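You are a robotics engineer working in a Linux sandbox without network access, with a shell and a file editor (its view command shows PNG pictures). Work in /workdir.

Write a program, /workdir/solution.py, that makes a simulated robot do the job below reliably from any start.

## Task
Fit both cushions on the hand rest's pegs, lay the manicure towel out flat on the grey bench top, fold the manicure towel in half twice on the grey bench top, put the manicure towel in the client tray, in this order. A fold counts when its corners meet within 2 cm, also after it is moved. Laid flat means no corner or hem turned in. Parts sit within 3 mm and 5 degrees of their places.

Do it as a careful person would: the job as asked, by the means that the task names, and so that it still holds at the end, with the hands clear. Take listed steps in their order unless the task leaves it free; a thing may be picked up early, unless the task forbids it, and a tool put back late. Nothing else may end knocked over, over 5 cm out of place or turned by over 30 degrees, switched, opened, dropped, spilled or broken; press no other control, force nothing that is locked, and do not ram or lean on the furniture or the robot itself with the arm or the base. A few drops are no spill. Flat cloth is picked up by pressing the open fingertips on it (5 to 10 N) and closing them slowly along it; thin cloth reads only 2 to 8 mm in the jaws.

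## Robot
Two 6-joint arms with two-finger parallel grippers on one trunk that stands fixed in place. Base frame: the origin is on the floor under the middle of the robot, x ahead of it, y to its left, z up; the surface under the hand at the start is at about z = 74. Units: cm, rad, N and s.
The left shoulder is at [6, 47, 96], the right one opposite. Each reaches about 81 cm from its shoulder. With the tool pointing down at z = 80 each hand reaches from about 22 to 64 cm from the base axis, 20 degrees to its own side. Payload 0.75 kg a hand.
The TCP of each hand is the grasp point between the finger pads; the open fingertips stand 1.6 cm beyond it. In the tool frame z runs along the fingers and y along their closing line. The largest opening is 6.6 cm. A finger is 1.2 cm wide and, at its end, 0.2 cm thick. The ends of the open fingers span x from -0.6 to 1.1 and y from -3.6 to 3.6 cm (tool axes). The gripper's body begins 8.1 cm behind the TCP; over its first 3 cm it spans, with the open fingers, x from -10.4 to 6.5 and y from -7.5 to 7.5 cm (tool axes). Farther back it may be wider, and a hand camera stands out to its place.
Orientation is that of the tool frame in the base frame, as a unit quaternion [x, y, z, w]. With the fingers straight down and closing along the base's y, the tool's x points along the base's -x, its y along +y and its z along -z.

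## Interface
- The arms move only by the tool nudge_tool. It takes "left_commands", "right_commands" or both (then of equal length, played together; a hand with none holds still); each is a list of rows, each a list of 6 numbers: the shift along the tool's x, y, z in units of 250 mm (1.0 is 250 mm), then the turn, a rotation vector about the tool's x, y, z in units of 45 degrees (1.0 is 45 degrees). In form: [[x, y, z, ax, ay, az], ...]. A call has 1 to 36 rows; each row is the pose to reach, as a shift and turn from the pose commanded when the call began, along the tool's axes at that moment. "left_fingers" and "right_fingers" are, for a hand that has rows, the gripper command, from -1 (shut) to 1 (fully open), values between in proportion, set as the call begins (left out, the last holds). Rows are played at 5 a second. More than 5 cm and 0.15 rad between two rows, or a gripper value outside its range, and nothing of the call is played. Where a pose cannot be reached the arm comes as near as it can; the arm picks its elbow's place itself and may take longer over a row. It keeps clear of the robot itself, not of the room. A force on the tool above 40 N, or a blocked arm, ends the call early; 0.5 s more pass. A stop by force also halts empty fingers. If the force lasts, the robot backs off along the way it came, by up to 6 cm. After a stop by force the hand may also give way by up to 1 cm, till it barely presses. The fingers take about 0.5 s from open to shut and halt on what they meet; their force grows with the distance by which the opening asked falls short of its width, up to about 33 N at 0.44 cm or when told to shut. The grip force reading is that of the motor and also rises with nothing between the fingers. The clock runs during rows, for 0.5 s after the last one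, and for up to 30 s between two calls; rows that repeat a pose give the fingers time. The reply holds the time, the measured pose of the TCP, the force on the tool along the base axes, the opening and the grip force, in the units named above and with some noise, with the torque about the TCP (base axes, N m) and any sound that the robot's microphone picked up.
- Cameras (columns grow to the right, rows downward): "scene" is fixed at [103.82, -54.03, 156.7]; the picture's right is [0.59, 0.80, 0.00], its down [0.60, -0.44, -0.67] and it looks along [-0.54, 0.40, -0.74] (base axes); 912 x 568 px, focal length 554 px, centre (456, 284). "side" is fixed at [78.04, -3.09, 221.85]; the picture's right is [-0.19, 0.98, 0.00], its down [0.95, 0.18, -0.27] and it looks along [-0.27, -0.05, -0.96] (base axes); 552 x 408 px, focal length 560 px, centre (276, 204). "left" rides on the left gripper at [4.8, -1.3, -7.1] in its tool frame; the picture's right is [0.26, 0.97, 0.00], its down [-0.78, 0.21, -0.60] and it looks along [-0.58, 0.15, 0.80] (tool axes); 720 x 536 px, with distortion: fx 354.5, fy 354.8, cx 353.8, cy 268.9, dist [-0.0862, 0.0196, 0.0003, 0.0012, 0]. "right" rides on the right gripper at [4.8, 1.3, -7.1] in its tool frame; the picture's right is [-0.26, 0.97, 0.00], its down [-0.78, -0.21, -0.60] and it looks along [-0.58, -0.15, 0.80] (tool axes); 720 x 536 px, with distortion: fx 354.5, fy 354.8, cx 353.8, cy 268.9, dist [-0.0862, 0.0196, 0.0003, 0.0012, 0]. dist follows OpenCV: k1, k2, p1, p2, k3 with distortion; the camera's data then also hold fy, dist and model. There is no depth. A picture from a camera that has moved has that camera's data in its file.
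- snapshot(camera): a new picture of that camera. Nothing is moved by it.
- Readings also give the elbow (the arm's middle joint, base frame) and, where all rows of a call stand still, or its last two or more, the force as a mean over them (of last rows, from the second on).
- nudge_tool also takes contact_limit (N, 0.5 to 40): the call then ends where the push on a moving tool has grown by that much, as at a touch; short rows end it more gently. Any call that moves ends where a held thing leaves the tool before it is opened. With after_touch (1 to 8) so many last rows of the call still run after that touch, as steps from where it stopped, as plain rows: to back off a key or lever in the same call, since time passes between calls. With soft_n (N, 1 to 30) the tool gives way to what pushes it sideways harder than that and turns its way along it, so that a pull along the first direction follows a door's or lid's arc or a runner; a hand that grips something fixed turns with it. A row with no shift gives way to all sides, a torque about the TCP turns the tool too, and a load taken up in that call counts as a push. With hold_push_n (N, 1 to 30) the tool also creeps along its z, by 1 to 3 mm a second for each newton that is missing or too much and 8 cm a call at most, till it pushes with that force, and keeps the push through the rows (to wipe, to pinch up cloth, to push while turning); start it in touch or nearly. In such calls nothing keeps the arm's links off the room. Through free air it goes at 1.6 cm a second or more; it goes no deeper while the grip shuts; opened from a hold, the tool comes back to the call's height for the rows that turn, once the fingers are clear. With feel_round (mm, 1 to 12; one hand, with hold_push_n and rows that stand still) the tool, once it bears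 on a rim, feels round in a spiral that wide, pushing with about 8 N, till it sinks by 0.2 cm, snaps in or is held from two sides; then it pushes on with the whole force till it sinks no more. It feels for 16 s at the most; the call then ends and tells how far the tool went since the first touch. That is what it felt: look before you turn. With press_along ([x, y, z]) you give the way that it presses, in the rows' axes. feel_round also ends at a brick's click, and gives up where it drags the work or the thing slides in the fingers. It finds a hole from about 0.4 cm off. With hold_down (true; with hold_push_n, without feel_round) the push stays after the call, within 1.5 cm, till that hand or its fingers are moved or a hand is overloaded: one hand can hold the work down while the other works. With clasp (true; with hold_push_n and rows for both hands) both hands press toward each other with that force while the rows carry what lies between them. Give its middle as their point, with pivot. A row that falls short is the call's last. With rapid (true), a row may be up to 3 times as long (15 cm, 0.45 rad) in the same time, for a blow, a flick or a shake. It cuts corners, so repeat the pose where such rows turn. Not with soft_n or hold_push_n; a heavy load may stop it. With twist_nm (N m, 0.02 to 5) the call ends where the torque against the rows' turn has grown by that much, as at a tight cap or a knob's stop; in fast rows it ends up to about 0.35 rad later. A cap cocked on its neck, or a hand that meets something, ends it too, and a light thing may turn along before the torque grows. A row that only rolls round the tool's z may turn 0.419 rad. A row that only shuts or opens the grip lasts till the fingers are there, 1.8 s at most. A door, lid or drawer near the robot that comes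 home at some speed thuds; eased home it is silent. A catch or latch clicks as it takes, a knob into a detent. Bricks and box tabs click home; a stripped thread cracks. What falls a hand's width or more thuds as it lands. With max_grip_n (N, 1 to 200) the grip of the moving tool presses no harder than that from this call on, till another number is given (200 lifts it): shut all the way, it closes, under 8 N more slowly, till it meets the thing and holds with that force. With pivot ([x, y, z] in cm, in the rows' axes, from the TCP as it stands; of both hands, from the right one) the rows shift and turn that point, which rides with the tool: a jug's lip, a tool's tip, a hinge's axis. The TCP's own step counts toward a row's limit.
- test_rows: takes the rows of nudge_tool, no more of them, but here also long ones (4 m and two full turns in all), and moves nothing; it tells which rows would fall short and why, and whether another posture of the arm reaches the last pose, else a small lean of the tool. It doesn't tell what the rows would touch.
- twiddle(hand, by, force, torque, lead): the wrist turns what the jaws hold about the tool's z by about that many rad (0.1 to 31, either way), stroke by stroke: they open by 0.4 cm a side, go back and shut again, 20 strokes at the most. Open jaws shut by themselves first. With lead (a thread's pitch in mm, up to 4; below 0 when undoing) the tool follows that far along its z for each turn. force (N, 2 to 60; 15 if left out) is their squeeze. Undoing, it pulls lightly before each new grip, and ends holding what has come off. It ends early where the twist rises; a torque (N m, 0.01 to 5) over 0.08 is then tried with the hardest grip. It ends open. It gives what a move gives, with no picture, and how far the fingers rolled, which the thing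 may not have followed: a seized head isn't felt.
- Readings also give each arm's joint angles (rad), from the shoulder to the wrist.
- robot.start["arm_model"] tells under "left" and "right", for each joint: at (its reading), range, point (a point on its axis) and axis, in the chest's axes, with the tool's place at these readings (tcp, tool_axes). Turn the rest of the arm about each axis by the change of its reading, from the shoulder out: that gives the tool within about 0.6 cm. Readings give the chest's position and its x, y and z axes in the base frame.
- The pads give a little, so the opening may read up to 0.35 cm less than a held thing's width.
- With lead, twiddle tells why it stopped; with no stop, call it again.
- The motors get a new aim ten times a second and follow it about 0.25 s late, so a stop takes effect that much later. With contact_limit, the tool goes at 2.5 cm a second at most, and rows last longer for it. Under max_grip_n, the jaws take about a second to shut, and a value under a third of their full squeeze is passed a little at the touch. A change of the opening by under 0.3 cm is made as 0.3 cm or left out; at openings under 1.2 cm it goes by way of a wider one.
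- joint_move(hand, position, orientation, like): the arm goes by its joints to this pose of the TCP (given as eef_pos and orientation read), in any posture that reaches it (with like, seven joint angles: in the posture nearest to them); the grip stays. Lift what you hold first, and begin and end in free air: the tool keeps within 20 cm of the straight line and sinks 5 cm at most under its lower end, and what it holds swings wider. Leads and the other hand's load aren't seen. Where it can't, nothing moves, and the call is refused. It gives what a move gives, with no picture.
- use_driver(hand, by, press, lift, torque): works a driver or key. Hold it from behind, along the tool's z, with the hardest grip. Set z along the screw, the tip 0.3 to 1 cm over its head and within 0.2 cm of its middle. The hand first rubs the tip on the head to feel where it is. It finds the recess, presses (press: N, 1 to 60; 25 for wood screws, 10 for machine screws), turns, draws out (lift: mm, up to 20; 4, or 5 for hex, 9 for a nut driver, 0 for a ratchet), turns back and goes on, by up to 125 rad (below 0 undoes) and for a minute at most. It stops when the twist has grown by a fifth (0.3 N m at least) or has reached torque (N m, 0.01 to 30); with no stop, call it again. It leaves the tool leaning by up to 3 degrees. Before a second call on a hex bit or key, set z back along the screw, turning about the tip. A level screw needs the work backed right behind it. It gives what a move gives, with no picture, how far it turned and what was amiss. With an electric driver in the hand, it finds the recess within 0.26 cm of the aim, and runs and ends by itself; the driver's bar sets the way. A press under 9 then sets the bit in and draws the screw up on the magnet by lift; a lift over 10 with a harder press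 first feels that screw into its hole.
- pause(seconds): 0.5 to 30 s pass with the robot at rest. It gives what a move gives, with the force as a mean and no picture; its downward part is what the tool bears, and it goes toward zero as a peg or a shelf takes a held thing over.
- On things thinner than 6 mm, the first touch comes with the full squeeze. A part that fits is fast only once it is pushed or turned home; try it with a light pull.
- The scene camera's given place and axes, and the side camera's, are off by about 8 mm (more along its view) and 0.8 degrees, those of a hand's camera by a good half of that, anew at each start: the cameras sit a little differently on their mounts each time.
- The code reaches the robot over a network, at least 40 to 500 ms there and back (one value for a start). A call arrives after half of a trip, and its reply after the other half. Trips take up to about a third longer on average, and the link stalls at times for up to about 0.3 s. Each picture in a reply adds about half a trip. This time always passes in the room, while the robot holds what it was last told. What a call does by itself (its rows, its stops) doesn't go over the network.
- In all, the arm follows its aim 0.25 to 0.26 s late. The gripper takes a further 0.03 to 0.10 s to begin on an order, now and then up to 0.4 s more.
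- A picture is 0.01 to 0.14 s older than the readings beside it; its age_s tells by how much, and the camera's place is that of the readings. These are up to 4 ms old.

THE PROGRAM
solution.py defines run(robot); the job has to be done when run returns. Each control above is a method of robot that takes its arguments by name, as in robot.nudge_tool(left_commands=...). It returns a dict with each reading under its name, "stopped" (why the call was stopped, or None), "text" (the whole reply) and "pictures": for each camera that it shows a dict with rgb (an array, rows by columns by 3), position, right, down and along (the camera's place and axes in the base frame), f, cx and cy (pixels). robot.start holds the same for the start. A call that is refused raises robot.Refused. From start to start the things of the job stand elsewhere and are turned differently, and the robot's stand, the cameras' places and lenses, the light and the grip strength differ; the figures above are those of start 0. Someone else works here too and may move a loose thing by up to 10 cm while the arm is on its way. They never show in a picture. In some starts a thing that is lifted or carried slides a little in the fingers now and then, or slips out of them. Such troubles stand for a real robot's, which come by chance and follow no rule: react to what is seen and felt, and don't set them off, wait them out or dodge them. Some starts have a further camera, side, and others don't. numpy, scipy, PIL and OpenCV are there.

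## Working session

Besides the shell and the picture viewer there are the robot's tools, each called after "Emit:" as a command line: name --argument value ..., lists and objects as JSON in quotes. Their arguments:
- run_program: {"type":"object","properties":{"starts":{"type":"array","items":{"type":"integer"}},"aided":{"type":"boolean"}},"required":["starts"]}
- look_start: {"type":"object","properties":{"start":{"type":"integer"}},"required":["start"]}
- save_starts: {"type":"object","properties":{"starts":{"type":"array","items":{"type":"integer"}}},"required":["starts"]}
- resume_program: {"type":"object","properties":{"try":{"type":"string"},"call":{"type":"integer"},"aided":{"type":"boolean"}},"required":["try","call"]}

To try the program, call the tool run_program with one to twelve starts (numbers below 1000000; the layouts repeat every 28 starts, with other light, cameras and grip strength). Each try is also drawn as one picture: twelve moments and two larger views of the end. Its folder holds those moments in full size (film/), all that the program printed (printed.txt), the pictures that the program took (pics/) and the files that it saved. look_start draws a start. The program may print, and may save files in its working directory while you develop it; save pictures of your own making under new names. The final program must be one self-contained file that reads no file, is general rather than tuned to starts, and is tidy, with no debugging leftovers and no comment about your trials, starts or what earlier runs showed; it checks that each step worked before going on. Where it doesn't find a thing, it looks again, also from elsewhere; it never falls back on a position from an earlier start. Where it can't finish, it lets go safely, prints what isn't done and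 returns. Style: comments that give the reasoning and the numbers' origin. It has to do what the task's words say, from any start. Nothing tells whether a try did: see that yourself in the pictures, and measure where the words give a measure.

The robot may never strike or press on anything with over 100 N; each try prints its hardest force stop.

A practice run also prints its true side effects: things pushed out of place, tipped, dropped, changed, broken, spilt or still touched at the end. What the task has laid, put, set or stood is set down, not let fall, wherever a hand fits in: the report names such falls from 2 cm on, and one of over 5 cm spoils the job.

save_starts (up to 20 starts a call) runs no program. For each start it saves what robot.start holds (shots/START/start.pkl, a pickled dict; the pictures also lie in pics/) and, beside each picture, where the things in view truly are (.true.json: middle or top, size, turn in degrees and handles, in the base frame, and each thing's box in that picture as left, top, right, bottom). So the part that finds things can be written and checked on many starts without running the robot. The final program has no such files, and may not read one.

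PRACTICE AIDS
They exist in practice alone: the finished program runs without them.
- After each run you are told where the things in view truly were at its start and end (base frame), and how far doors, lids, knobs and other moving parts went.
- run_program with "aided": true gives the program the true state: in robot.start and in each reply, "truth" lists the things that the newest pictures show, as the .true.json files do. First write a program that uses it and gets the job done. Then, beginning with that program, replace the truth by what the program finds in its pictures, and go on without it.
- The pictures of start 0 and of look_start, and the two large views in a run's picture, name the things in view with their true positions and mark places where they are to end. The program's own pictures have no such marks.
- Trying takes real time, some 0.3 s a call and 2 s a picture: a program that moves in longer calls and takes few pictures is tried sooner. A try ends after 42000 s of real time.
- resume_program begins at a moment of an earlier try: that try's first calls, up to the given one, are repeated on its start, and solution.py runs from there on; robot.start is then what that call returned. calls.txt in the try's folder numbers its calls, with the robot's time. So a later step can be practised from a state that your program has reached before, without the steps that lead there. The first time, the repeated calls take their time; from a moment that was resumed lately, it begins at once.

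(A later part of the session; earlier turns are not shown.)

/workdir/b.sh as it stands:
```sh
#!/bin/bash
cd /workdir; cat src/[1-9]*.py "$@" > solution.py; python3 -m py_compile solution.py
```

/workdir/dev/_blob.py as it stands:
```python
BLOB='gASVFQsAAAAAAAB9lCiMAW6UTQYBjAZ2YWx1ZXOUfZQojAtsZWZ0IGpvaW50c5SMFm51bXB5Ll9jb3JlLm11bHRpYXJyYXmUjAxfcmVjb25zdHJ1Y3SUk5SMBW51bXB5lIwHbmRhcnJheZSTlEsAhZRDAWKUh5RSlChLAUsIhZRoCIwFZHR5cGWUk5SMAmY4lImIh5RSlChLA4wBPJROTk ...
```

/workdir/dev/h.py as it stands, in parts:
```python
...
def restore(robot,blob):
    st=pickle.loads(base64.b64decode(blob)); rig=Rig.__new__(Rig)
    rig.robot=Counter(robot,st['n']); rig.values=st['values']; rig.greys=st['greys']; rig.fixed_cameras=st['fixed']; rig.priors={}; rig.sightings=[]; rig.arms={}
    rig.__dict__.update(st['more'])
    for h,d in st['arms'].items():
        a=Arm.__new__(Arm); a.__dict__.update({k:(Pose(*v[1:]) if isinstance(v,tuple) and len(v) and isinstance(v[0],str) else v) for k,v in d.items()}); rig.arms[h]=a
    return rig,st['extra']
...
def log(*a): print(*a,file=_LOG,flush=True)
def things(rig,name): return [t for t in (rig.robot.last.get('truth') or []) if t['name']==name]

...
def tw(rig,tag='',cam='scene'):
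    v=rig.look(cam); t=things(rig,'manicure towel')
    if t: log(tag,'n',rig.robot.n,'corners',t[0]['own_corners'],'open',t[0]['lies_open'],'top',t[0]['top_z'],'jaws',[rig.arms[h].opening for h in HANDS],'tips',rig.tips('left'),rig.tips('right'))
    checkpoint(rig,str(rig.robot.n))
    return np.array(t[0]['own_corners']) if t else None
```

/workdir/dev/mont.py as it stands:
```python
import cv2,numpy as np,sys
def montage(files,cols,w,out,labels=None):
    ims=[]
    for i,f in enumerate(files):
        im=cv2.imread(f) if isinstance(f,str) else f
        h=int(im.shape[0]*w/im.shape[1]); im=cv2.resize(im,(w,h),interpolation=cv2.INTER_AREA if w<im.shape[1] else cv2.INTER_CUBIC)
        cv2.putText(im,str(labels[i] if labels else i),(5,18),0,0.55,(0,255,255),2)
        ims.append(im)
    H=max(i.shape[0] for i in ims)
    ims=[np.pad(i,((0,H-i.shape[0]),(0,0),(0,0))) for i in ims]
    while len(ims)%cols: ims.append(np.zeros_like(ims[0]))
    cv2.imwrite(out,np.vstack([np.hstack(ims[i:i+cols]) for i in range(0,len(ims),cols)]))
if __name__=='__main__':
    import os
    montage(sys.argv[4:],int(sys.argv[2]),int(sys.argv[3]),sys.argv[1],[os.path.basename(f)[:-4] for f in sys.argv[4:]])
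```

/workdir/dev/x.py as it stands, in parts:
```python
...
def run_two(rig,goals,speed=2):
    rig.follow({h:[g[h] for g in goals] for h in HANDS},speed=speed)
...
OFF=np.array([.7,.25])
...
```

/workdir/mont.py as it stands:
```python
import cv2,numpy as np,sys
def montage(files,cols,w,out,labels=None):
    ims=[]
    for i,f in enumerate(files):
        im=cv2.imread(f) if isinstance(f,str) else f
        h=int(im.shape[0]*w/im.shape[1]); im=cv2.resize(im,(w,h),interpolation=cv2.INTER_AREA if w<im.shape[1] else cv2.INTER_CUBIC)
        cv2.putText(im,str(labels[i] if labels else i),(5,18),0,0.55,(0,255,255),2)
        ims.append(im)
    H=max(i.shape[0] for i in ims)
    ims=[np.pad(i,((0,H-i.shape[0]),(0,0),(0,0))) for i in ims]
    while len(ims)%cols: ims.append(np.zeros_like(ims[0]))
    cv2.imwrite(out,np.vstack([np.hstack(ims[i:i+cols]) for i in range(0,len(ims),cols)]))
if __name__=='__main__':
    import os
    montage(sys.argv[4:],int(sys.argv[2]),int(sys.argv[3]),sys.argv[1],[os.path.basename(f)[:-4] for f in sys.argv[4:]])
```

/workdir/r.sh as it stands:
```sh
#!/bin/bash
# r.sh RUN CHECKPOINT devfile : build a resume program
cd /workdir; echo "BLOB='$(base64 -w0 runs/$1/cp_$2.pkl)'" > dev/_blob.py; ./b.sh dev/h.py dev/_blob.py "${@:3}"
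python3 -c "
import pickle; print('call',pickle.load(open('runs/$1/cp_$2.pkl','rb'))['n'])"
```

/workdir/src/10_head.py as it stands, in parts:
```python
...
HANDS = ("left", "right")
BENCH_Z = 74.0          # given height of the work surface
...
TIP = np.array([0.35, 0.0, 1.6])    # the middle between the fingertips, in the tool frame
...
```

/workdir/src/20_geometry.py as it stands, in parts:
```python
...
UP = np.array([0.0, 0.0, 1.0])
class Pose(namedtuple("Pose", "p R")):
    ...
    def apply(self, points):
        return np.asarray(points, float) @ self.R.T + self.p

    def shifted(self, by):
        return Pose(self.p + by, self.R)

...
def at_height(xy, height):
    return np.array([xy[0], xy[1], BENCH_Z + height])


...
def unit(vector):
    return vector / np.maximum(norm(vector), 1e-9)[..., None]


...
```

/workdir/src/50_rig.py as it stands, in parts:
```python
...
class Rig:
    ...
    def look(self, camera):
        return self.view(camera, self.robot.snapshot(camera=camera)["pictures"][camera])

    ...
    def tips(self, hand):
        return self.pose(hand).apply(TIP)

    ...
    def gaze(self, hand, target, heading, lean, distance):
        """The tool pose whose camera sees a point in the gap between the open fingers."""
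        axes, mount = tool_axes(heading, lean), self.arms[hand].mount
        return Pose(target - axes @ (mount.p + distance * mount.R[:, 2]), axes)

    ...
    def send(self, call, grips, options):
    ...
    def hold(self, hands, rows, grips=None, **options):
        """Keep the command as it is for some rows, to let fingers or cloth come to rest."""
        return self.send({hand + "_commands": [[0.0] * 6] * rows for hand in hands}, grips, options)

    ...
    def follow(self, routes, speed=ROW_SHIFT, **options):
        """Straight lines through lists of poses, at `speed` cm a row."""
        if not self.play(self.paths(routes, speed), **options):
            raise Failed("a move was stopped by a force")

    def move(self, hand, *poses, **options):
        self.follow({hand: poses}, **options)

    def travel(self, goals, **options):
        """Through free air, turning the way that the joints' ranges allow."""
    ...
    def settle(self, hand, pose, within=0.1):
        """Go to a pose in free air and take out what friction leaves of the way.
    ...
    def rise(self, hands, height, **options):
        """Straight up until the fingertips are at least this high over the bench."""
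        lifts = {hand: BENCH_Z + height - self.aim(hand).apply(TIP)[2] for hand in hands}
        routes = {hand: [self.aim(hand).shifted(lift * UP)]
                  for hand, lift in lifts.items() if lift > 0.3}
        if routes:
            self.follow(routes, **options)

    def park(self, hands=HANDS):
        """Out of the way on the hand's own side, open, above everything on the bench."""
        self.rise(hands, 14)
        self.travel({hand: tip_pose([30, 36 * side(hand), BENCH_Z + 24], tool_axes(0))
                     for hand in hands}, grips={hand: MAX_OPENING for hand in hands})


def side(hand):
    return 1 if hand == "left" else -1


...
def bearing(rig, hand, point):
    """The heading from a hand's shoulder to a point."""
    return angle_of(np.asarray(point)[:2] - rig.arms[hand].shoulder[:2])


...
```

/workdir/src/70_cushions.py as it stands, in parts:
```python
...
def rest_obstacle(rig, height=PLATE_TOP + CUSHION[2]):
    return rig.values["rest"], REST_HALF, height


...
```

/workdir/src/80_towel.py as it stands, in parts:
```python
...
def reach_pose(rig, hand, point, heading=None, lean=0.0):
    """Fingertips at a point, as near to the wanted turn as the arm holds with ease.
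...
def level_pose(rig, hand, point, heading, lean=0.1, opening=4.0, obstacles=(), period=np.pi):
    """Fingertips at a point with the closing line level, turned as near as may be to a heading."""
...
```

View /workdir/v/a.png

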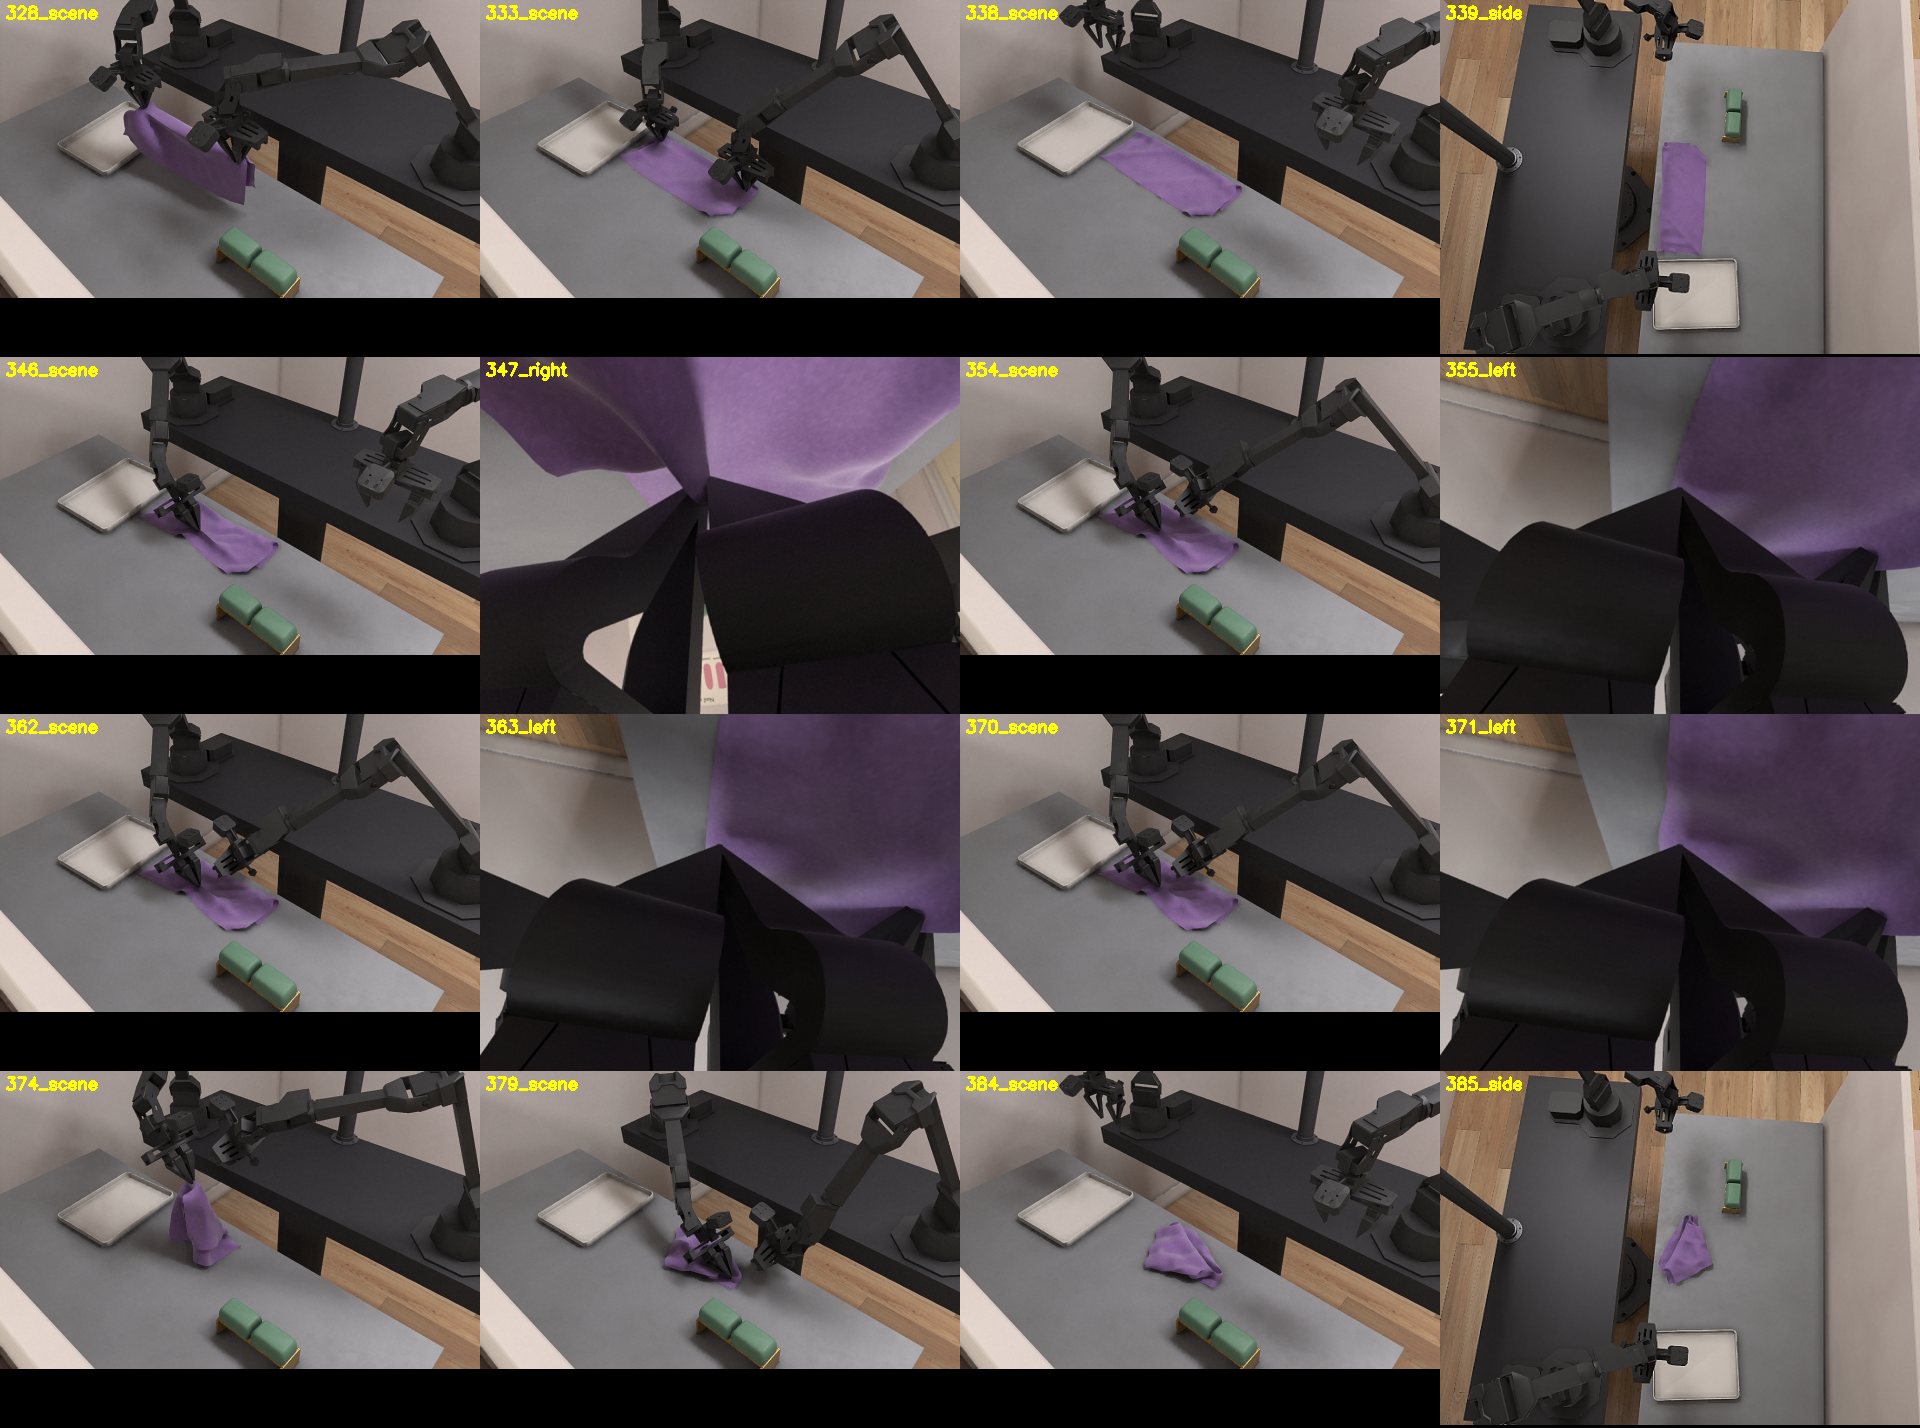

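```bash
cd /workdir && cat > dev/t8.py <<'EOF'
@guarded
def run(robot):
    rig,_=restore(robot,BLOB); Y={'left':11.9,'right':-22.6}
    def B(x,hh,s=0): return {h:reach_pose(rig,h,at_height((x,Y[h]),hh),-side(h)*np.pi/4-(s*np.pi/2 if h=='left' else 0),.1*(1-s)) for h in HANDS}
    run_two(rig,[B(32,8),B(28,15)],1.5); c=tw(rig,'dragged'); f=c[2:,0].mean()+.7
    run_two(rig,[B(f-13,13,.3),B(f-7,9,.7),B(f-2.6,3,1)],1.5); rig.hold(HANDS,3); tw(rig,'over'); rig.look('left'); rig.look('right')
    rig.hold(HANDS,4,{h:4 for h in HANDS}); tw(rig,'open'); rig.rise(HANDS,10,speed=1.5); rig.park(); c=tw(rig,'classic'); rig.look('side')
    for h,i in (('left',3),('right',2)):
        rig.travel({h:rig.gaze(h,at_height(c[i,:2]+OFF,0),bearing(rig,h,c[i]),0.15,20)}); rig.look(h); rig.park([h])
EOF
cat > dev/t9.py <<'EOF'
@guarded
def run(robot):
    rig,_=restore(robot,BLOB)
    # spread the jaws on the bench, then iron outward
    for h in HANDS:
        p=rig.pose(h); rig.move(h,p.shifted((BENCH_Z+0.3-rig.tips(h)[2])*UP),speed=.6)
    rig.hold(HANDS,4,{h:2.0 for h in HANDS}); tw(rig,'open')
    P={h:rig.pose(h).shifted((BENCH_Z-0.1-rig.tips(h)[2])*UP) for h in HANDS}
    for k in (1,2):
        rig.follow({h:[P[h].shifted(k*np.array([-.7,side(h)*1.5,0]))] for h in HANDS},speed=.4,pressing=True); tw(rig,'ironed'); log(rig.arms['left'].force,rig.arms['right'].force)
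    rig.rise(HANDS,10,speed=1.5); rig.park(); c=tw(rig,'free'); rig.look('side')
    for h,i in (('left',0),('right',1)):
        rig.travel({h:rig.gaze(h,at_height(c[i,:2]+OFF,0),bearing(rig,h,c[i]),0.15,20)}); rig.look(h); rig.park([h])
EOF
cat > dev/t10.py <<'EOF'
def nudge(rig,h,xy,by,F):
    pose=level_pose(rig,h,at_height(xy,0),bearing(rig,h,xy),0,0,[rest_obstacle(rig)])
    rig.travel({h:pose.shifted(4*UP)},grips={h:0}); rig.settle(h,pose.shifted(2*UP),.25); c0=tw(rig,'before')
    rig.move(h,pose.shifted(.7*UP),speed=.6)
    pr={"hold_push_n":F,"press_along":(pose.R.T@-UP).tolist()}
    rig.hold([h],6,**pr); t0=rig.tips(h)
    step=pose.R.T@np.r_[by,0]
    rig.send({h+'_commands':[list(step*s/25)+[0,0,0] for s in (.15,.3,.45,.6,.75,.9,1,1)]},None,pr)
    t1=rig.tips(h); f=rig.arms[h].force
    rig.move(h,rig.pose(h).shifted(4*UP),speed=1); c1=tw(rig,'after')
    log('NUDGE',h,xy,by,F,'z %.2f'%(t0[2]-74),'went',t1-t0,f,'moved',(c1-c0)[:,:2].ravel())
@guarded
def run(robot):
    rig,_=restore(robot,BLOB); h='left'
    rig.travel({h:rig.gaze(h,at_height((46.6,13.4),0),bearing(rig,h,(46,13)),0.15,20)}); rig.look(h)
    nudge(rig,h,np.array([44,10.]),np.array([1.5,0]),2)
    nudge(rig,h,np.array([37,10.]),np.array([-1.5,0]),2)
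    nudge(rig,h,np.array([44,10.]),np.array([0,1.5]),6)
    rig.travel({h:rig.gaze(h,at_height((46.6,13.4),0),bearing(rig,h,(46,13)),0.15,20)},grips={h:6.6}); rig.look(h); rig.park([h]); h='right'
    rig.travel({h:rig.gaze(h,at_height((47,-24),0),bearing(rig,h,(47,-24)),0.15,20)}); rig.look(h)
    nudge(rig,h,np.array([37,-20.]),np.array([-1.5,0]),5)
    nudge(rig,h,np.array([43,-6.]),np.array([1.5,0]),1)
    rig.park(); tw(rig,'end')
EOF
./r.sh 021_start5 250 dev/x.py dev/t8.py
```

```text
call 250
```

Emit:
resume_program --try "021_start5" --call 250 --aided true

```text
start 5: the program ran to its end; ended at 411 s after 22 calls; force stops 0; side effects: none; picture: runs/028_start5/film.png
truly, at the start (base frame, cm): cushion middle [39.5, 39.2, 75.8], turned 127.0 degrees; cushion middle [43.4, 11.7, 75.8], turned -27.0 degrees; manicure towel middle [51.1, -9.8, 76.1], its own corners [[51.1, 1.2, 74.1], [40.4, -8.0, 74.5], [57.4, -20.4, 74.1], [57.5, -4.6, 75.6]], 27% lying open; grey bench top top [58.0, -10.0, 74.0], turned -90.0 degrees; tray top [44.2, -34.8, 74.4], turned -88.0 degrees; hand rest middle [54.0, 24.5, 77.1], turned -90.0 degrees; client tray middle [44.2, -34.8, 75.1], turned -88.0 degrees
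truly, at the end (base frame, cm): cushion middle [54.2, 28.9, 80.8], turned -90.0 degrees; cushion middle [54.2, 20.0, 80.8], turned -90.0 degrees; manicure towel middle [37.5, -5.8, 74.5], its own corners [[41.1, 11.5, 77.6], [42.6, -18.8, 77.3], [43.2, -26.0, 74.7], [43.5, 12.9, 74.2]], 43% lying open; grey bench top top [58.0, -10.0, 74.0], turned -90.0 degrees; tray top [45.2, -38.5, 74.4], turned -84.0 degrees; client tray middle [45.2, -38.5, 75.1], turned -84.0 degrees; hand rest middle [54.2, 24.5, 77.1], turned -90.0 degrees
```

```bash
cd /workdir && ./r.sh 021_start5 250 dev/x.py dev/t9.py
```

```text
call 250
```

Emit:
resume_program --try "021_start5" --call 250 --aided true

```text
start 5: the program ran to its end; ended at 406 s after 21 calls; force stops 0; side effects: none; picture: runs/029_start5/film.png
truly, at the start (base frame, cm): cushion middle [39.5, 39.2, 75.8], turned 127.0 degrees; cushion middle [43.4, 11.7, 75.8], turned -27.0 degrees; manicure towel middle [51.1, -9.8, 76.1], its own corners [[51.1, 1.2, 74.1], [40.4, -8.0, 74.5], [57.4, -20.4, 74.1], [57.5, -4.6, 75.6]], 27% lying open; grey bench top top [58.0, -10.0, 74.0], turned -90.0 degrees; tray top [44.2, -34.8, 74.4], turned -88.0 degrees; hand rest middle [54.0, 24.5, 77.1], turned -90.0 degrees; client tray middle [44.2, -34.8, 75.1], turned -88.0 degrees
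truly, at the end (base frame, cm): cushion middle [54.2, 28.9, 80.8], turned -90.0 degrees; cushion middle [54.2, 20.0, 80.8], turned -90.0 degrees; manicure towel middle [43.0, -7.8, 74.2], its own corners [[29.4, 10.8, 75.7], [30.0, -27.7, 75.6], [57.3, -26.1, 74.9], [56.4, 11.8, 74.2]], 97% lying open; grey bench top top [58.0, -10.0, 74.0], turned -90.0 degrees; tray top [45.2, -38.5, 74.4], turned -84.0 degrees; client tray middle [45.2, -38.5, 75.1], turned -84.0 degrees; hand rest middle [54.2, 24.5, 77.1], turned -90.0 degrees
```

```bash
cd /workdir && ./r.sh 022_start5 288 dev/x.py dev/t10.py
```

```text
call 288
```

Emit:
resume_program --try "022_start5" --call 288 --aided true

```text
start 5: the program ran to its end; ended at 521 s after 53 calls; force stops 0; side effects: none; picture: runs/030_start5/film.png
truly, at the start (base frame, cm): cushion middle [39.5, 39.2, 75.8], turned 127.0 degrees; cushion middle [43.4, 11.7, 75.8], turned -27.0 degrees; manicure towel middle [51.1, -9.8, 76.1], its own corners [[51.1, 1.2, 74.1], [40.4, -8.0, 74.5], [57.4, -20.4, 74.1], [57.5, -4.6, 75.6]], 27% lying open; grey bench top top [58.0, -10.0, 74.0], turned -90.0 degrees; tray top [44.2, -34.8, 74.4], turned -88.0 degrees; hand rest middle [54.0, 24.5, 77.1], turned -90.0 degrees; client tray middle [44.2, -34.8, 75.1], turned -88.0 degrees
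truly, at the end (base frame, cm): cushion middle [54.2, 28.9, 80.8], turned -90.0 degrees; cushion middle [54.2, 20.0, 80.8], turned -90.0 degrees; manicure towel middle [40.8, -5.1, 74.2], its own corners [[46.2, 14.7, 74.2], [45.0, -22.7, 74.1], [47.0, -25.0, 74.7], [46.6, 14.6, 74.3]], 50% lying open; grey bench top top [58.0, -10.0, 74.0], turned -90.0 degrees; tray top [45.2, -38.5, 74.4], turned -84.0 degrees; client tray middle [45.2, -38.5, 75.1], turned -84.0 degrees; hand rest middle [54.2, 24.5, 77.1], turned -90.0 degrees
```

```bash
cd /workdir; for R in 028 029; do cat runs/${R}_start5/log.txt; done; grep -v -e ^before -e ^after runs/030_start5/log.txt; python3 mont.py v/a.png 4 480 $(ls runs/028_start5/pics/*.png | sort -V | tail -8) $(ls runs/029_start5/pics/*.png | sort -V | tail -5) $(ls runs/030_start5/pics/*_{left,right}.png | sort -V | tail -3)
```

```text
dragged n 252 corners [[28.3, 10.9, 89.4], [29.1, -19.8, 88.9], [43.4, -26.3, 74.7], [43.2, 12.8, 74.2]] open 0.62 top 89.4 jaws [0.15, 0.22] tips [27.86 11.82 88.64] [ 27.48 -22.62  88.85]
over n 255 corners [[39.5, 10.7, 77.4], [42.8, -19.5, 76.5], [43.1, -26.2, 74.7], [43.3, 12.8, 74.2]] open 0.44 top 77.8 jaws [0.18, 0.22] tips [41.28 11.7  76.97] [ 41.24 -22.33  76.82]
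open n 259 corners [[41.1, 11.5, 77.6], [42.5, -18.8, 77.4], [43.2, -26.0, 74.7], [43.5, 12.9, 74.2]] open 0.43 top 77.6 jaws [3.96, 4.03] tips [41.59 12.04 76.91] [ 41.15 -22.14  76.82]
classic n 263 corners [[41.1, 11.5, 77.6], [42.6, -18.8, 77.3], [43.2, -26.0, 74.7], [43.5, 12.9, 74.2]] open 0.43 top 77.6 jaws [6.56, 6.6] tips [29.86 35.91 98.57] [ 29.96 -35.75  98.5 ]
open n 254 corners [[35.2, 9.8, 74.4], [34.3, -21.7, 76.7], [57.6, -26.1, 74.7], [58.1, 13.2, 74.2]] open 0.92 top 76.7 jaws [1.94, 1.98] tips [33.95 11.5  74.49] [ 34.01 -22.45  74.5 ]
ironed n 256 corners [[33.3, 10.7, 75.1], [33.8, -22.6, 76.7], [57.6, -26.1, 74.7], [58.0, 13.1, 74.2]] open 0.91 top 76.7 jaws [1.98, 1.98] tips [33.4  12.39 74.27] [ 33.65 -23.24  74.49]
[  7.5 -12.3   2.7] [ 5.3 10.1  4. ]
ironed n 258 corners [[30.0, 11.1, 75.9], [33.1, -24.4, 76.6], [57.5, -26.1, 74.8], [56.9, 12.2, 74.2]] open 0.93 top 76.6 jaws [1.98, 1.96] tips [32.79 13.83 74.22] [ 33.03 -24.91  74.49]
[  8.3 -14.4   0.6] [8.4 9.8 7.1]
free n 262 corners [[29.4, 10.8, 75.7], [30.0, -27.7, 75.6], [57.3, -26.1, 74.9], [56.4, 11.8, 74.2]] open 0.97 top 75.7 jaws [6.6, 6.56] tips [29.94 35.83 98.4 ] [ 29.8  -35.97  98.04]
NUDGE left [44. 10.] [1.5 0. ] 2 z 0.38 went [1.09 0.   0.01] [-13.3  11.6   7.3] moved [ 1.1  0.  -0.1 -0.2 -0.3 -0.3  1.1  0. ]
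NUDGE left [37. 10.] [-1.5  0. ] 2 z 0.36 went [-0.8  -0.25  0.02] [ 9.9 -9.3  6.6] moved [-1.1  0.4  0.   0.   0.   0.  -1.2  0.4]
NUDGE left [44. 10.] [0.  1.5] 6 z 0.41 went [ 0.02  0.73 -0.02] [ 10.8 -12.8  10.4] moved [-0.2  1.2  0.1  0.5  0.1  0.6 -0.1  1.2]
NUDGE right [ 37. -20.] [-1.5  0. ] 5 z 0.44 went [-0.63 -0.    0.02] [12.2  7.3 10.5] moved [ 0.1 -0.2 -0.8 -0.1 -0.9 -0.2  0.1 -0.2]
NUDGE right [43. -6.] [1.5 0. ] 1 z 0.53 went [ 1.28  0.02 -0.03] [-14.2 -13.8   4.4] moved [0.4 0.1 0.9 0.2 0.9 0.1 0.4 0.1]
end n 341 corners [[46.2, 14.7, 74.2], [45.0, -22.7, 74.1], [47.0, -25.0, 74.7], [46.6, 14.6, 74.3]] open 0.5 top 75.1 jaws [6.6, 6.58] tips [30.04 36.14 97.68] [ 30.01 -35.76  98.66]
```

View /workdir/v/a.png

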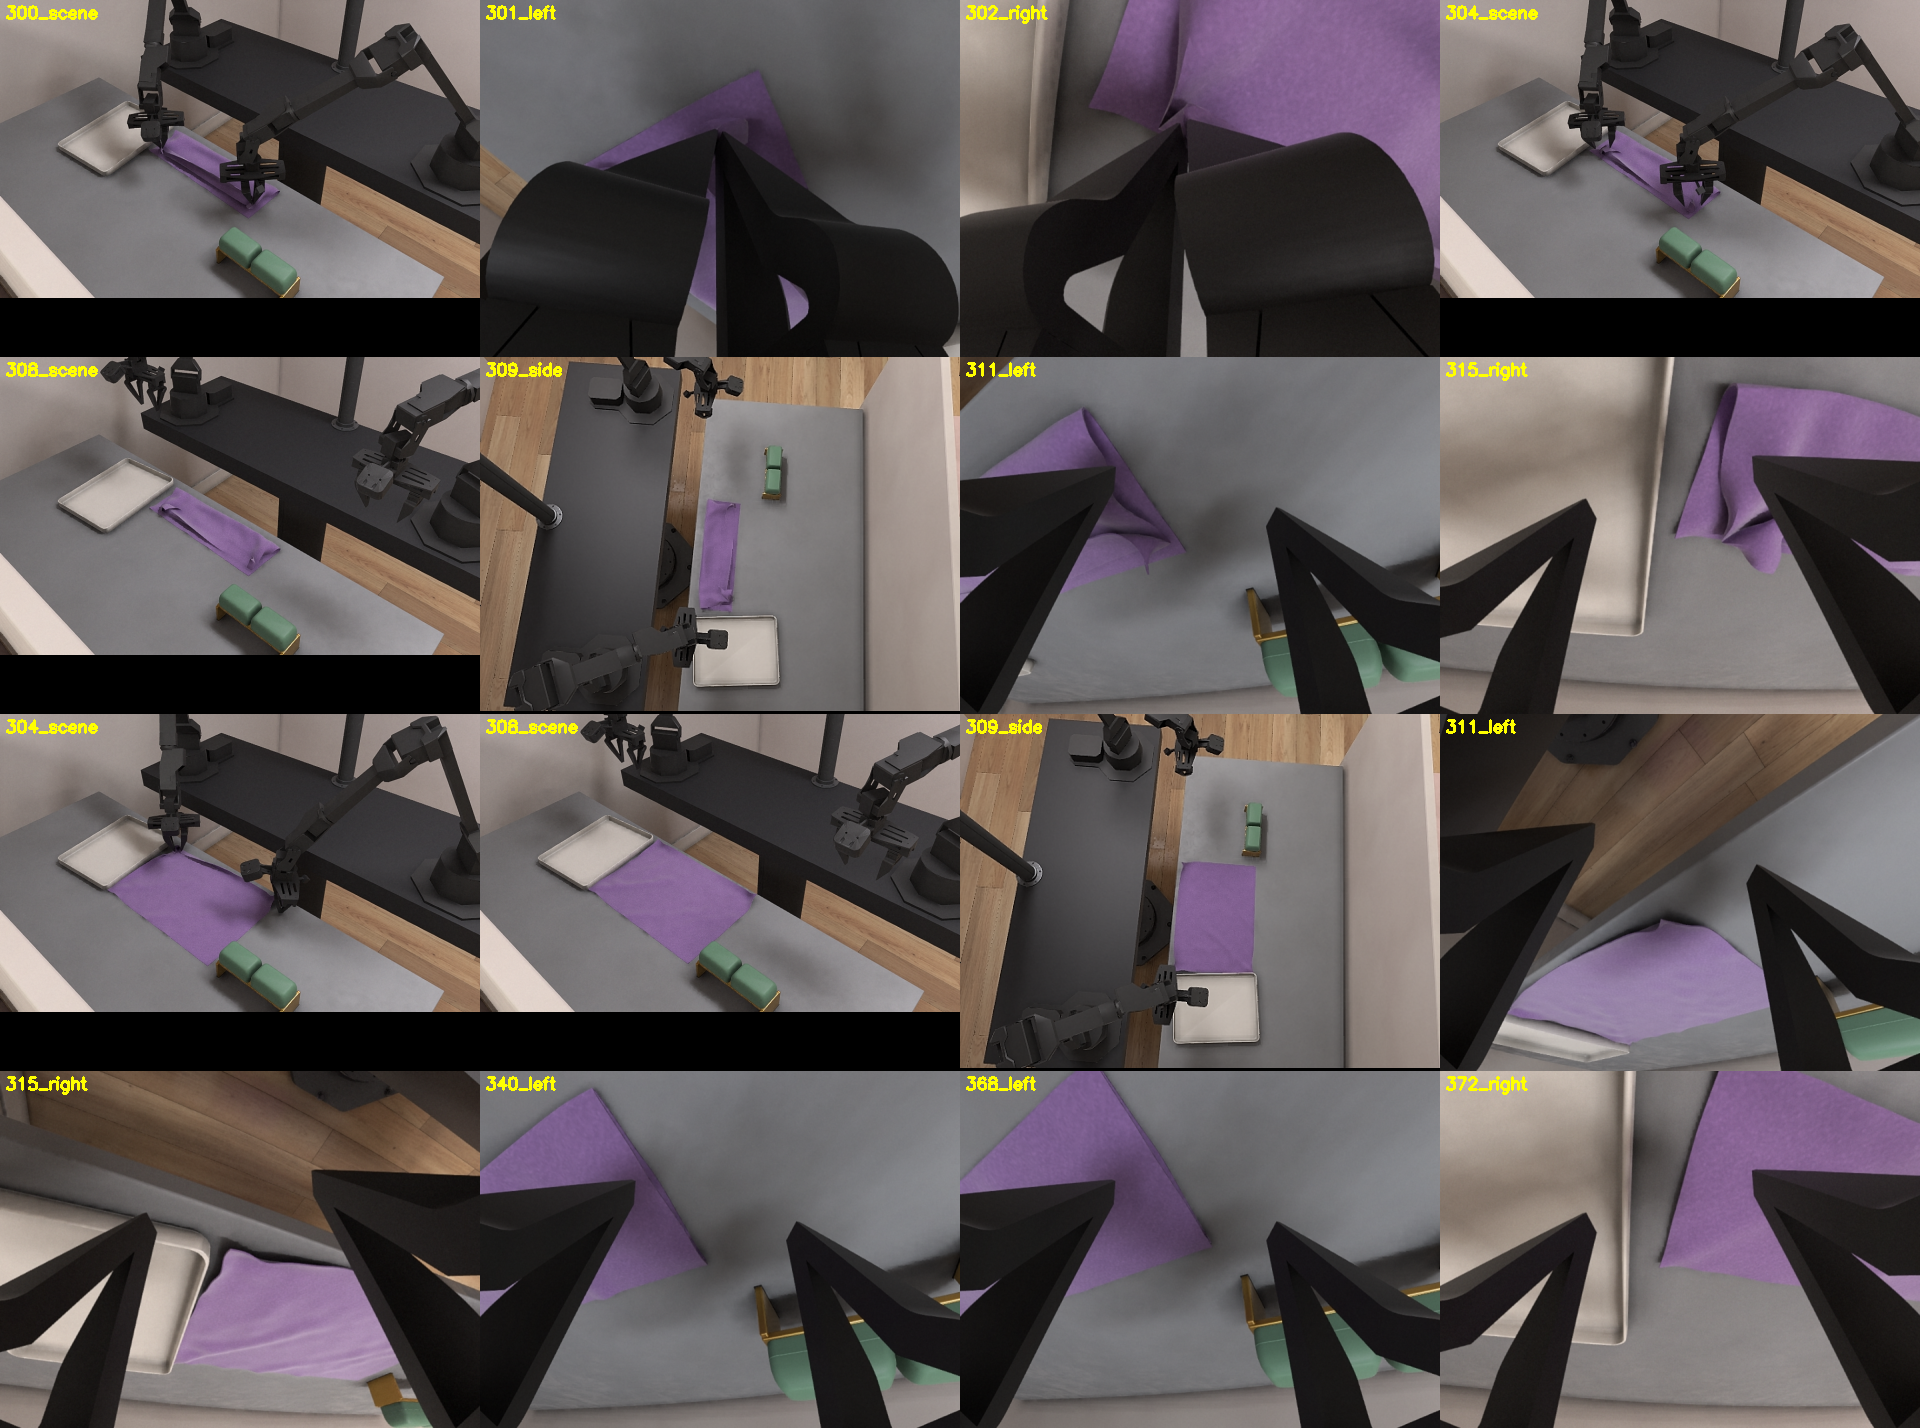

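```bash
cd /workdir && cat > dev/t7a.py <<'EOF'
def roll(rig,h): return np.degrees(np.arcsin(rig.pose(h).R[2,1]))
def cs(rig):
    rig.look('scene'); return np.array(things(rig,'manicure towel')[0]['own_corners'])
def trial(rig,h,xy,hd,op,idx,ax,F=8,mode='fast'):
    pose=level_pose(rig,h,at_height(xy,0),hd,0,op)
    rig.travel({h:pose.shifted(4*UP)},grips={h:op},max_grip_n=33); rig.settle(h,pose.shifted(1.7*UP),.25); r0=roll(rig,h)
    c0=cs(rig)
    rig.move(h,pose.shifted(0.4*UP),speed=0.6)
    pr={"hold_push_n":F,"press_along":(pose.R.T@-UP).tolist()}
    rig.hold([h],6,**pr); r1=roll(rig,h); t1=rig.tips(h)-pose.apply(TIP); T0=rig.robot.last['time']
    if mode=='fast': rig.hold([h],8,{h:0},max_grip_n=33,**pr)
    elif mode=='steps':
        for o in np.arange(op-.4,1.3,-.4): rig.hold([h],1,{h:o},**pr)
        rig.hold([h],6,{h:0},max_grip_n=33,**pr)
    else:
        rig.hold([h],16,{h:0},max_grip_n=mode,**pr); log('   soft jaws',rig.arms[h].opening); rig.hold([h],4,{h:0},max_grip_n=33,**pr)
    j=rig.arms[h].opening; t2=rig.tips(h)-pose.apply(TIP); T=rig.robot.last['time']-T0
    c1=cs(rig); d=(c1-c0)[idx,ax]*[-1,1]
    rig.hold([h],6,{h:op},**pr); rig.move(h,rig.pose(h).shifted(8*UP),speed=2)
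    log(h,xy,mode,'F',F,'lean %.0f op %.1f | roll %.1f %.1f | jaws %.2f %.1fs'%(np.degrees(np.arccos(-pose.R[2,2])),op,r0,r1,j,T),'tip',t1,'slid',(t2-t1)[:2],'drawn',d,'DIFF %.1f'%(d[0]-d[1]))
def pat(rig,h,xy,F=8):
    pose=level_pose(rig,h,at_height(xy,0),bearing(rig,h,xy),0,0,[rest_obstacle(rig)])
    rig.travel({h:pose.shifted(5*UP)},grips={h:0}); rig.move(h,pose.shifted(.4*UP),speed=.8)
    rig.hold([h],6,hold_push_n=F,press_along=(pose.R.T@-UP).tolist()); rig.move(h,rig.pose(h).shifted(5*UP),speed=1.5)
def series(robot,mode,F,op):
    rig,_=restore(robot,BLOB)
    trial(rig,'left',np.array([44.2,11.7]),-np.pi/2,op,[3,0],0,F,mode)
    trial(rig,'right',np.array([44.2,-24.2]),np.pi/2,op,[2,1],0,F,mode)
    rig.park(['right']); c=cs(rig)
    trial(rig,'left',np.array([32.8,-4.]),0,op,[0,1],1,F,mode); rig.park(['left'])
    trial(rig,'right',np.array([32.8,-13.]),0,op,[0,1],1,F,mode)
    return rig
EOF
cat > dev/t7.py <<'EOF'
@guarded
def run(robot):
    rig=series(robot,4,8,4); c=cs(rig); log(c[:2])
    for dist in (3,1.8,.7):
        for h,i in (('left',0),('right',1)):
            pat(rig,h,c[i,:2]+OFF+dist*unit(np.array([1.,-side(h)])))
        c=cs(rig); log(dist,c[:2].ravel())
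    rig.park(); tw(rig,'end')
EOF
./r.sh 021_start5 262 dev/x.py dev/t7a.py dev/t7.py
```

```text
call 262
```

Emit:
resume_program --try "021_start5" --call 262 --aided true

```text
start 5: the program ran to its end; ended at 529 s after 76 calls; force stops 0; side effects: none; picture: runs/031_start5/film.png
truly, at the start (base frame, cm): cushion middle [39.5, 39.2, 75.8], turned 127.0 degrees; cushion middle [43.4, 11.7, 75.8], turned -27.0 degrees; manicure towel middle [51.1, -9.8, 76.1], its own corners [[51.1, 1.2, 74.1], [40.4, -8.0, 74.5], [57.4, -20.4, 74.1], [57.5, -4.6, 75.6]], 27% lying open; grey bench top top [58.0, -10.0, 74.0], turned -90.0 degrees; tray top [44.2, -34.8, 74.4], turned -88.0 degrees; hand rest middle [54.0, 24.5, 77.1], turned -90.0 degrees; client tray middle [44.2, -34.8, 75.1], turned -88.0 degrees
truly, at the end (base frame, cm): cushion middle [54.2, 28.9, 80.8], turned -90.0 degrees; cushion middle [54.2, 20.0, 80.8], turned -90.0 degrees; manicure towel middle [42.7, -6.1, 74.2], its own corners [[29.6, 12.8, 74.8], [28.5, -22.9, 74.7], [54.5, -26.4, 74.8], [56.5, 12.8, 74.2]], 94% lying open; grey bench top top [58.0, -10.0, 74.0], turned -90.0 degrees; tray top [45.2, -38.5, 74.4], turned -84.0 degrees; client tray middle [45.2, -38.5, 75.1], turned -84.0 degrees; hand rest middle [54.2, 24.5, 77.1], turned -90.0 degrees
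```

```bash
cd /workdir && printf '@guarded\ndef run(robot): series(robot,"steps",8,4)\n' > dev/t7.py; ./r.sh 021_start5 262 dev/x.py dev/t7a.py dev/t7.py
```

```text
call 262
```

Emit:
resume_program --try "021_start5" --call 262 --aided true

```text
start 5: the program ran to its end; ended at 501 s after 65 calls; force stops 0; side effects: none; picture: runs/032_start5/film.png
truly, at the start (base frame, cm): cushion middle [39.5, 39.2, 75.8], turned 127.0 degrees; cushion middle [43.4, 11.7, 75.8], turned -27.0 degrees; manicure towel middle [51.1, -9.8, 76.1], its own corners [[51.1, 1.2, 74.1], [40.4, -8.0, 74.5], [57.4, -20.4, 74.1], [57.5, -4.6, 75.6]], 27% lying open; grey bench top top [58.0, -10.0, 74.0], turned -90.0 degrees; tray top [44.2, -34.8, 74.4], turned -88.0 degrees; hand rest middle [54.0, 24.5, 77.1], turned -90.0 degrees; client tray middle [44.2, -34.8, 75.1], turned -88.0 degrees
truly, at the end (base frame, cm): cushion middle [54.2, 28.9, 80.8], turned -90.0 degrees; cushion middle [54.2, 20.0, 80.8], turned -90.0 degrees; manicure towel middle [43.7, -6.4, 74.2], its own corners [[30.1, 11.6, 75.9], [30.8, -24.2, 75.9], [57.0, -26.1, 74.8], [56.6, 13.3, 74.2]], 95% lying open; grey bench top top [58.0, -10.0, 74.0], turned -90.0 degrees; tray top [45.2, -38.5, 74.4], turned -84.0 degrees; client tray middle [45.2, -38.5, 75.1], turned -84.0 degrees; hand rest middle [54.2, 24.5, 77.1], turned -90.0 degrees
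```

```bash
cd /workdir && printf '@guarded\ndef run(robot): series(robot,"fast",8,2.8)\n' > dev/t7.py; ./r.sh 021_start5 262 dev/x.py dev/t7a.py dev/t7.py
```

```text
call 262
```

Emit:
resume_program --try "021_start5" --call 262 --aided true

```text
start 5: the program ran to its end; ended at 474 s after 41 calls; force stops 0; side effects: none; picture: runs/033_start5/film.png
truly, at the start (base frame, cm): cushion middle [39.5, 39.2, 75.8], turned 127.0 degrees; cushion middle [43.4, 11.7, 75.8], turned -27.0 degrees; manicure towel middle [51.1, -9.8, 76.1], its own corners [[51.1, 1.2, 74.1], [40.4, -8.0, 74.5], [57.4, -20.4, 74.1], [57.5, -4.6, 75.6]], 27% lying open; grey bench top top [58.0, -10.0, 74.0], turned -90.0 degrees; tray top [44.2, -34.8, 74.4], turned -88.0 degrees; hand rest middle [54.0, 24.5, 77.1], turned -90.0 degrees; client tray middle [44.2, -34.8, 75.1], turned -88.0 degrees
truly, at the end (base frame, cm): cushion middle [54.2, 28.9, 80.8], turned -90.0 degrees; cushion middle [54.2, 20.0, 80.8], turned -90.0 degrees; manicure towel middle [43.4, -6.7, 74.3], its own corners [[30.4, 11.7, 75.8], [30.5, -24.7, 76.0], [54.4, -26.4, 75.0], [56.9, 12.3, 74.2]], 92% lying open; grey bench top top [58.0, -10.0, 74.0], turned -90.0 degrees; tray top [45.2, -38.5, 74.4], turned -84.0 degrees; client tray middle [45.2, -38.5, 75.1], turned -84.0 degrees; hand rest middle [54.2, 24.5, 77.1], turned -90.0 degrees
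```

```bash
cd /workdir; for R in $(ls runs | tail -3); do cat runs/$R/log.txt; done
```

```text
   soft jaws 0.24
left [44.2 11.7] 4 F 8 lean 0 op 4.0 | roll -0.1 0.6 | jaws 0.20 7.7s tip [ 0.34 -0.27  0.33] slid [ 0.08 -0.16] drawn [1.6 1.8] DIFF -0.2
   soft jaws 2.73
right [ 44.2 -24.2] 4 F 8 lean 0 op 4.0 | roll 0.2 -0.4 | jaws 0.26 5.9s tip [0.31 0.18 0.41] slid [0.03 0.01] drawn [2.1 2.4] DIFF -0.3
   soft jaws 0.99
left [32.8 -4. ] 4 F 8 lean 20 op 4.0 | roll 0.2 -0.7 | jaws 0.26 7.2s tip [ 0.33 -0.44  0.65] slid [ 0.34 -0.36] drawn [1.8 2.6] DIFF -0.8
   soft jaws 2.97
right [ 32.8 -13. ] 4 F 8 lean 0 op 4.0 | roll -0.5 0.5 | jaws 0.31 5.7s tip [0.32 0.41 0.41] slid [0.11 0.02] drawn [-0.6  2.9] DIFF -3.5
[[ 29.9  12.1  76. ]
 [ 28.9 -22.7  75.6]]
3 [ 29.9  12.2  75.9  28.9 -22.7  75.6]
1.8 [ 29.6  12.6  74.9  28.6 -22.9  74.8]
0.7 [ 29.6  12.8  74.8  28.5 -22.9  74.7]
end n 338 corners [[29.6, 12.8, 74.8], [28.5, -22.9, 74.7], [54.5, -26.4, 74.8], [56.5, 12.8, 74.2]] open 0.94 top 75.5 jaws [6.56, 6.6] tips [30.09 35.84 98.33] [ 29.89 -35.98  98.14]
left [44.2 11.7] steps F 8 lean 0 op 4.0 | roll -0.1 0.6 | jaws 0.20 9.3s tip [ 0.34 -0.3   0.33] slid [ 0.12 -0.1 ] drawn [1.6 1.9] DIFF -0.3
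right [ 44.2 -24.2] steps F 8 lean 0 op 4.0 | roll 0.5 -0.9 | jaws 0.59 12.3s tip [0.39 0.08 0.41] slid [0.12 0.09] drawn [1.8 2.2] DIFF -0.4
left [32.8 -4. ] steps F 8 lean 20 op 4.0 | roll -0.1 -0.8 | jaws 0.64 12.5s tip [ 0.37 -0.5   0.67] slid [ 0.35 -0.28] drawn [2.1 1.6] DIFF 0.5
right [ 32.8 -13. ] steps F 8 lean 0 op 4.0 | roll -0.3 0.8 | jaws 0.66 12.1s tip [0.39 0.47 0.43] slid [0.06 0.  ] drawn [0.3 1.7] DIFF -1.4
left [44.2 11.7] fast F 8 lean 0 op 2.8 | roll -0.1 0.7 | jaws 0.00 7.0s tip [ 0.34 -0.29  0.32] slid [ 0.07 -0.1 ] drawn [0.5 1.6] DIFF -1.1
right [ 44.2 -24.2] fast F 8 lean 0 op 2.8 | roll -0.2 -0.6 | jaws 0.95 2.7s tip [0.25 0.29 0.39] slid [0.11 0.01] drawn [3.  1.1] DIFF 1.9
left [32.8 -4. ] fast F 8 lean 20 op 2.8 | roll 0.3 -0.9 | jaws 0.26 6.9s tip [ 0.33 -0.58  0.66] slid [ 0.23 -0.26] drawn [2.6 0. ] DIFF 2.6
right [ 32.8 -13. ] fast F 8 lean 0 op 2.8 | roll -0.3 0.3 | jaws 0.00 2.9s tip [0.32 0.42 0.42] slid [0.12 0.16] drawn [-0.   1.5] DIFF -1.5
```

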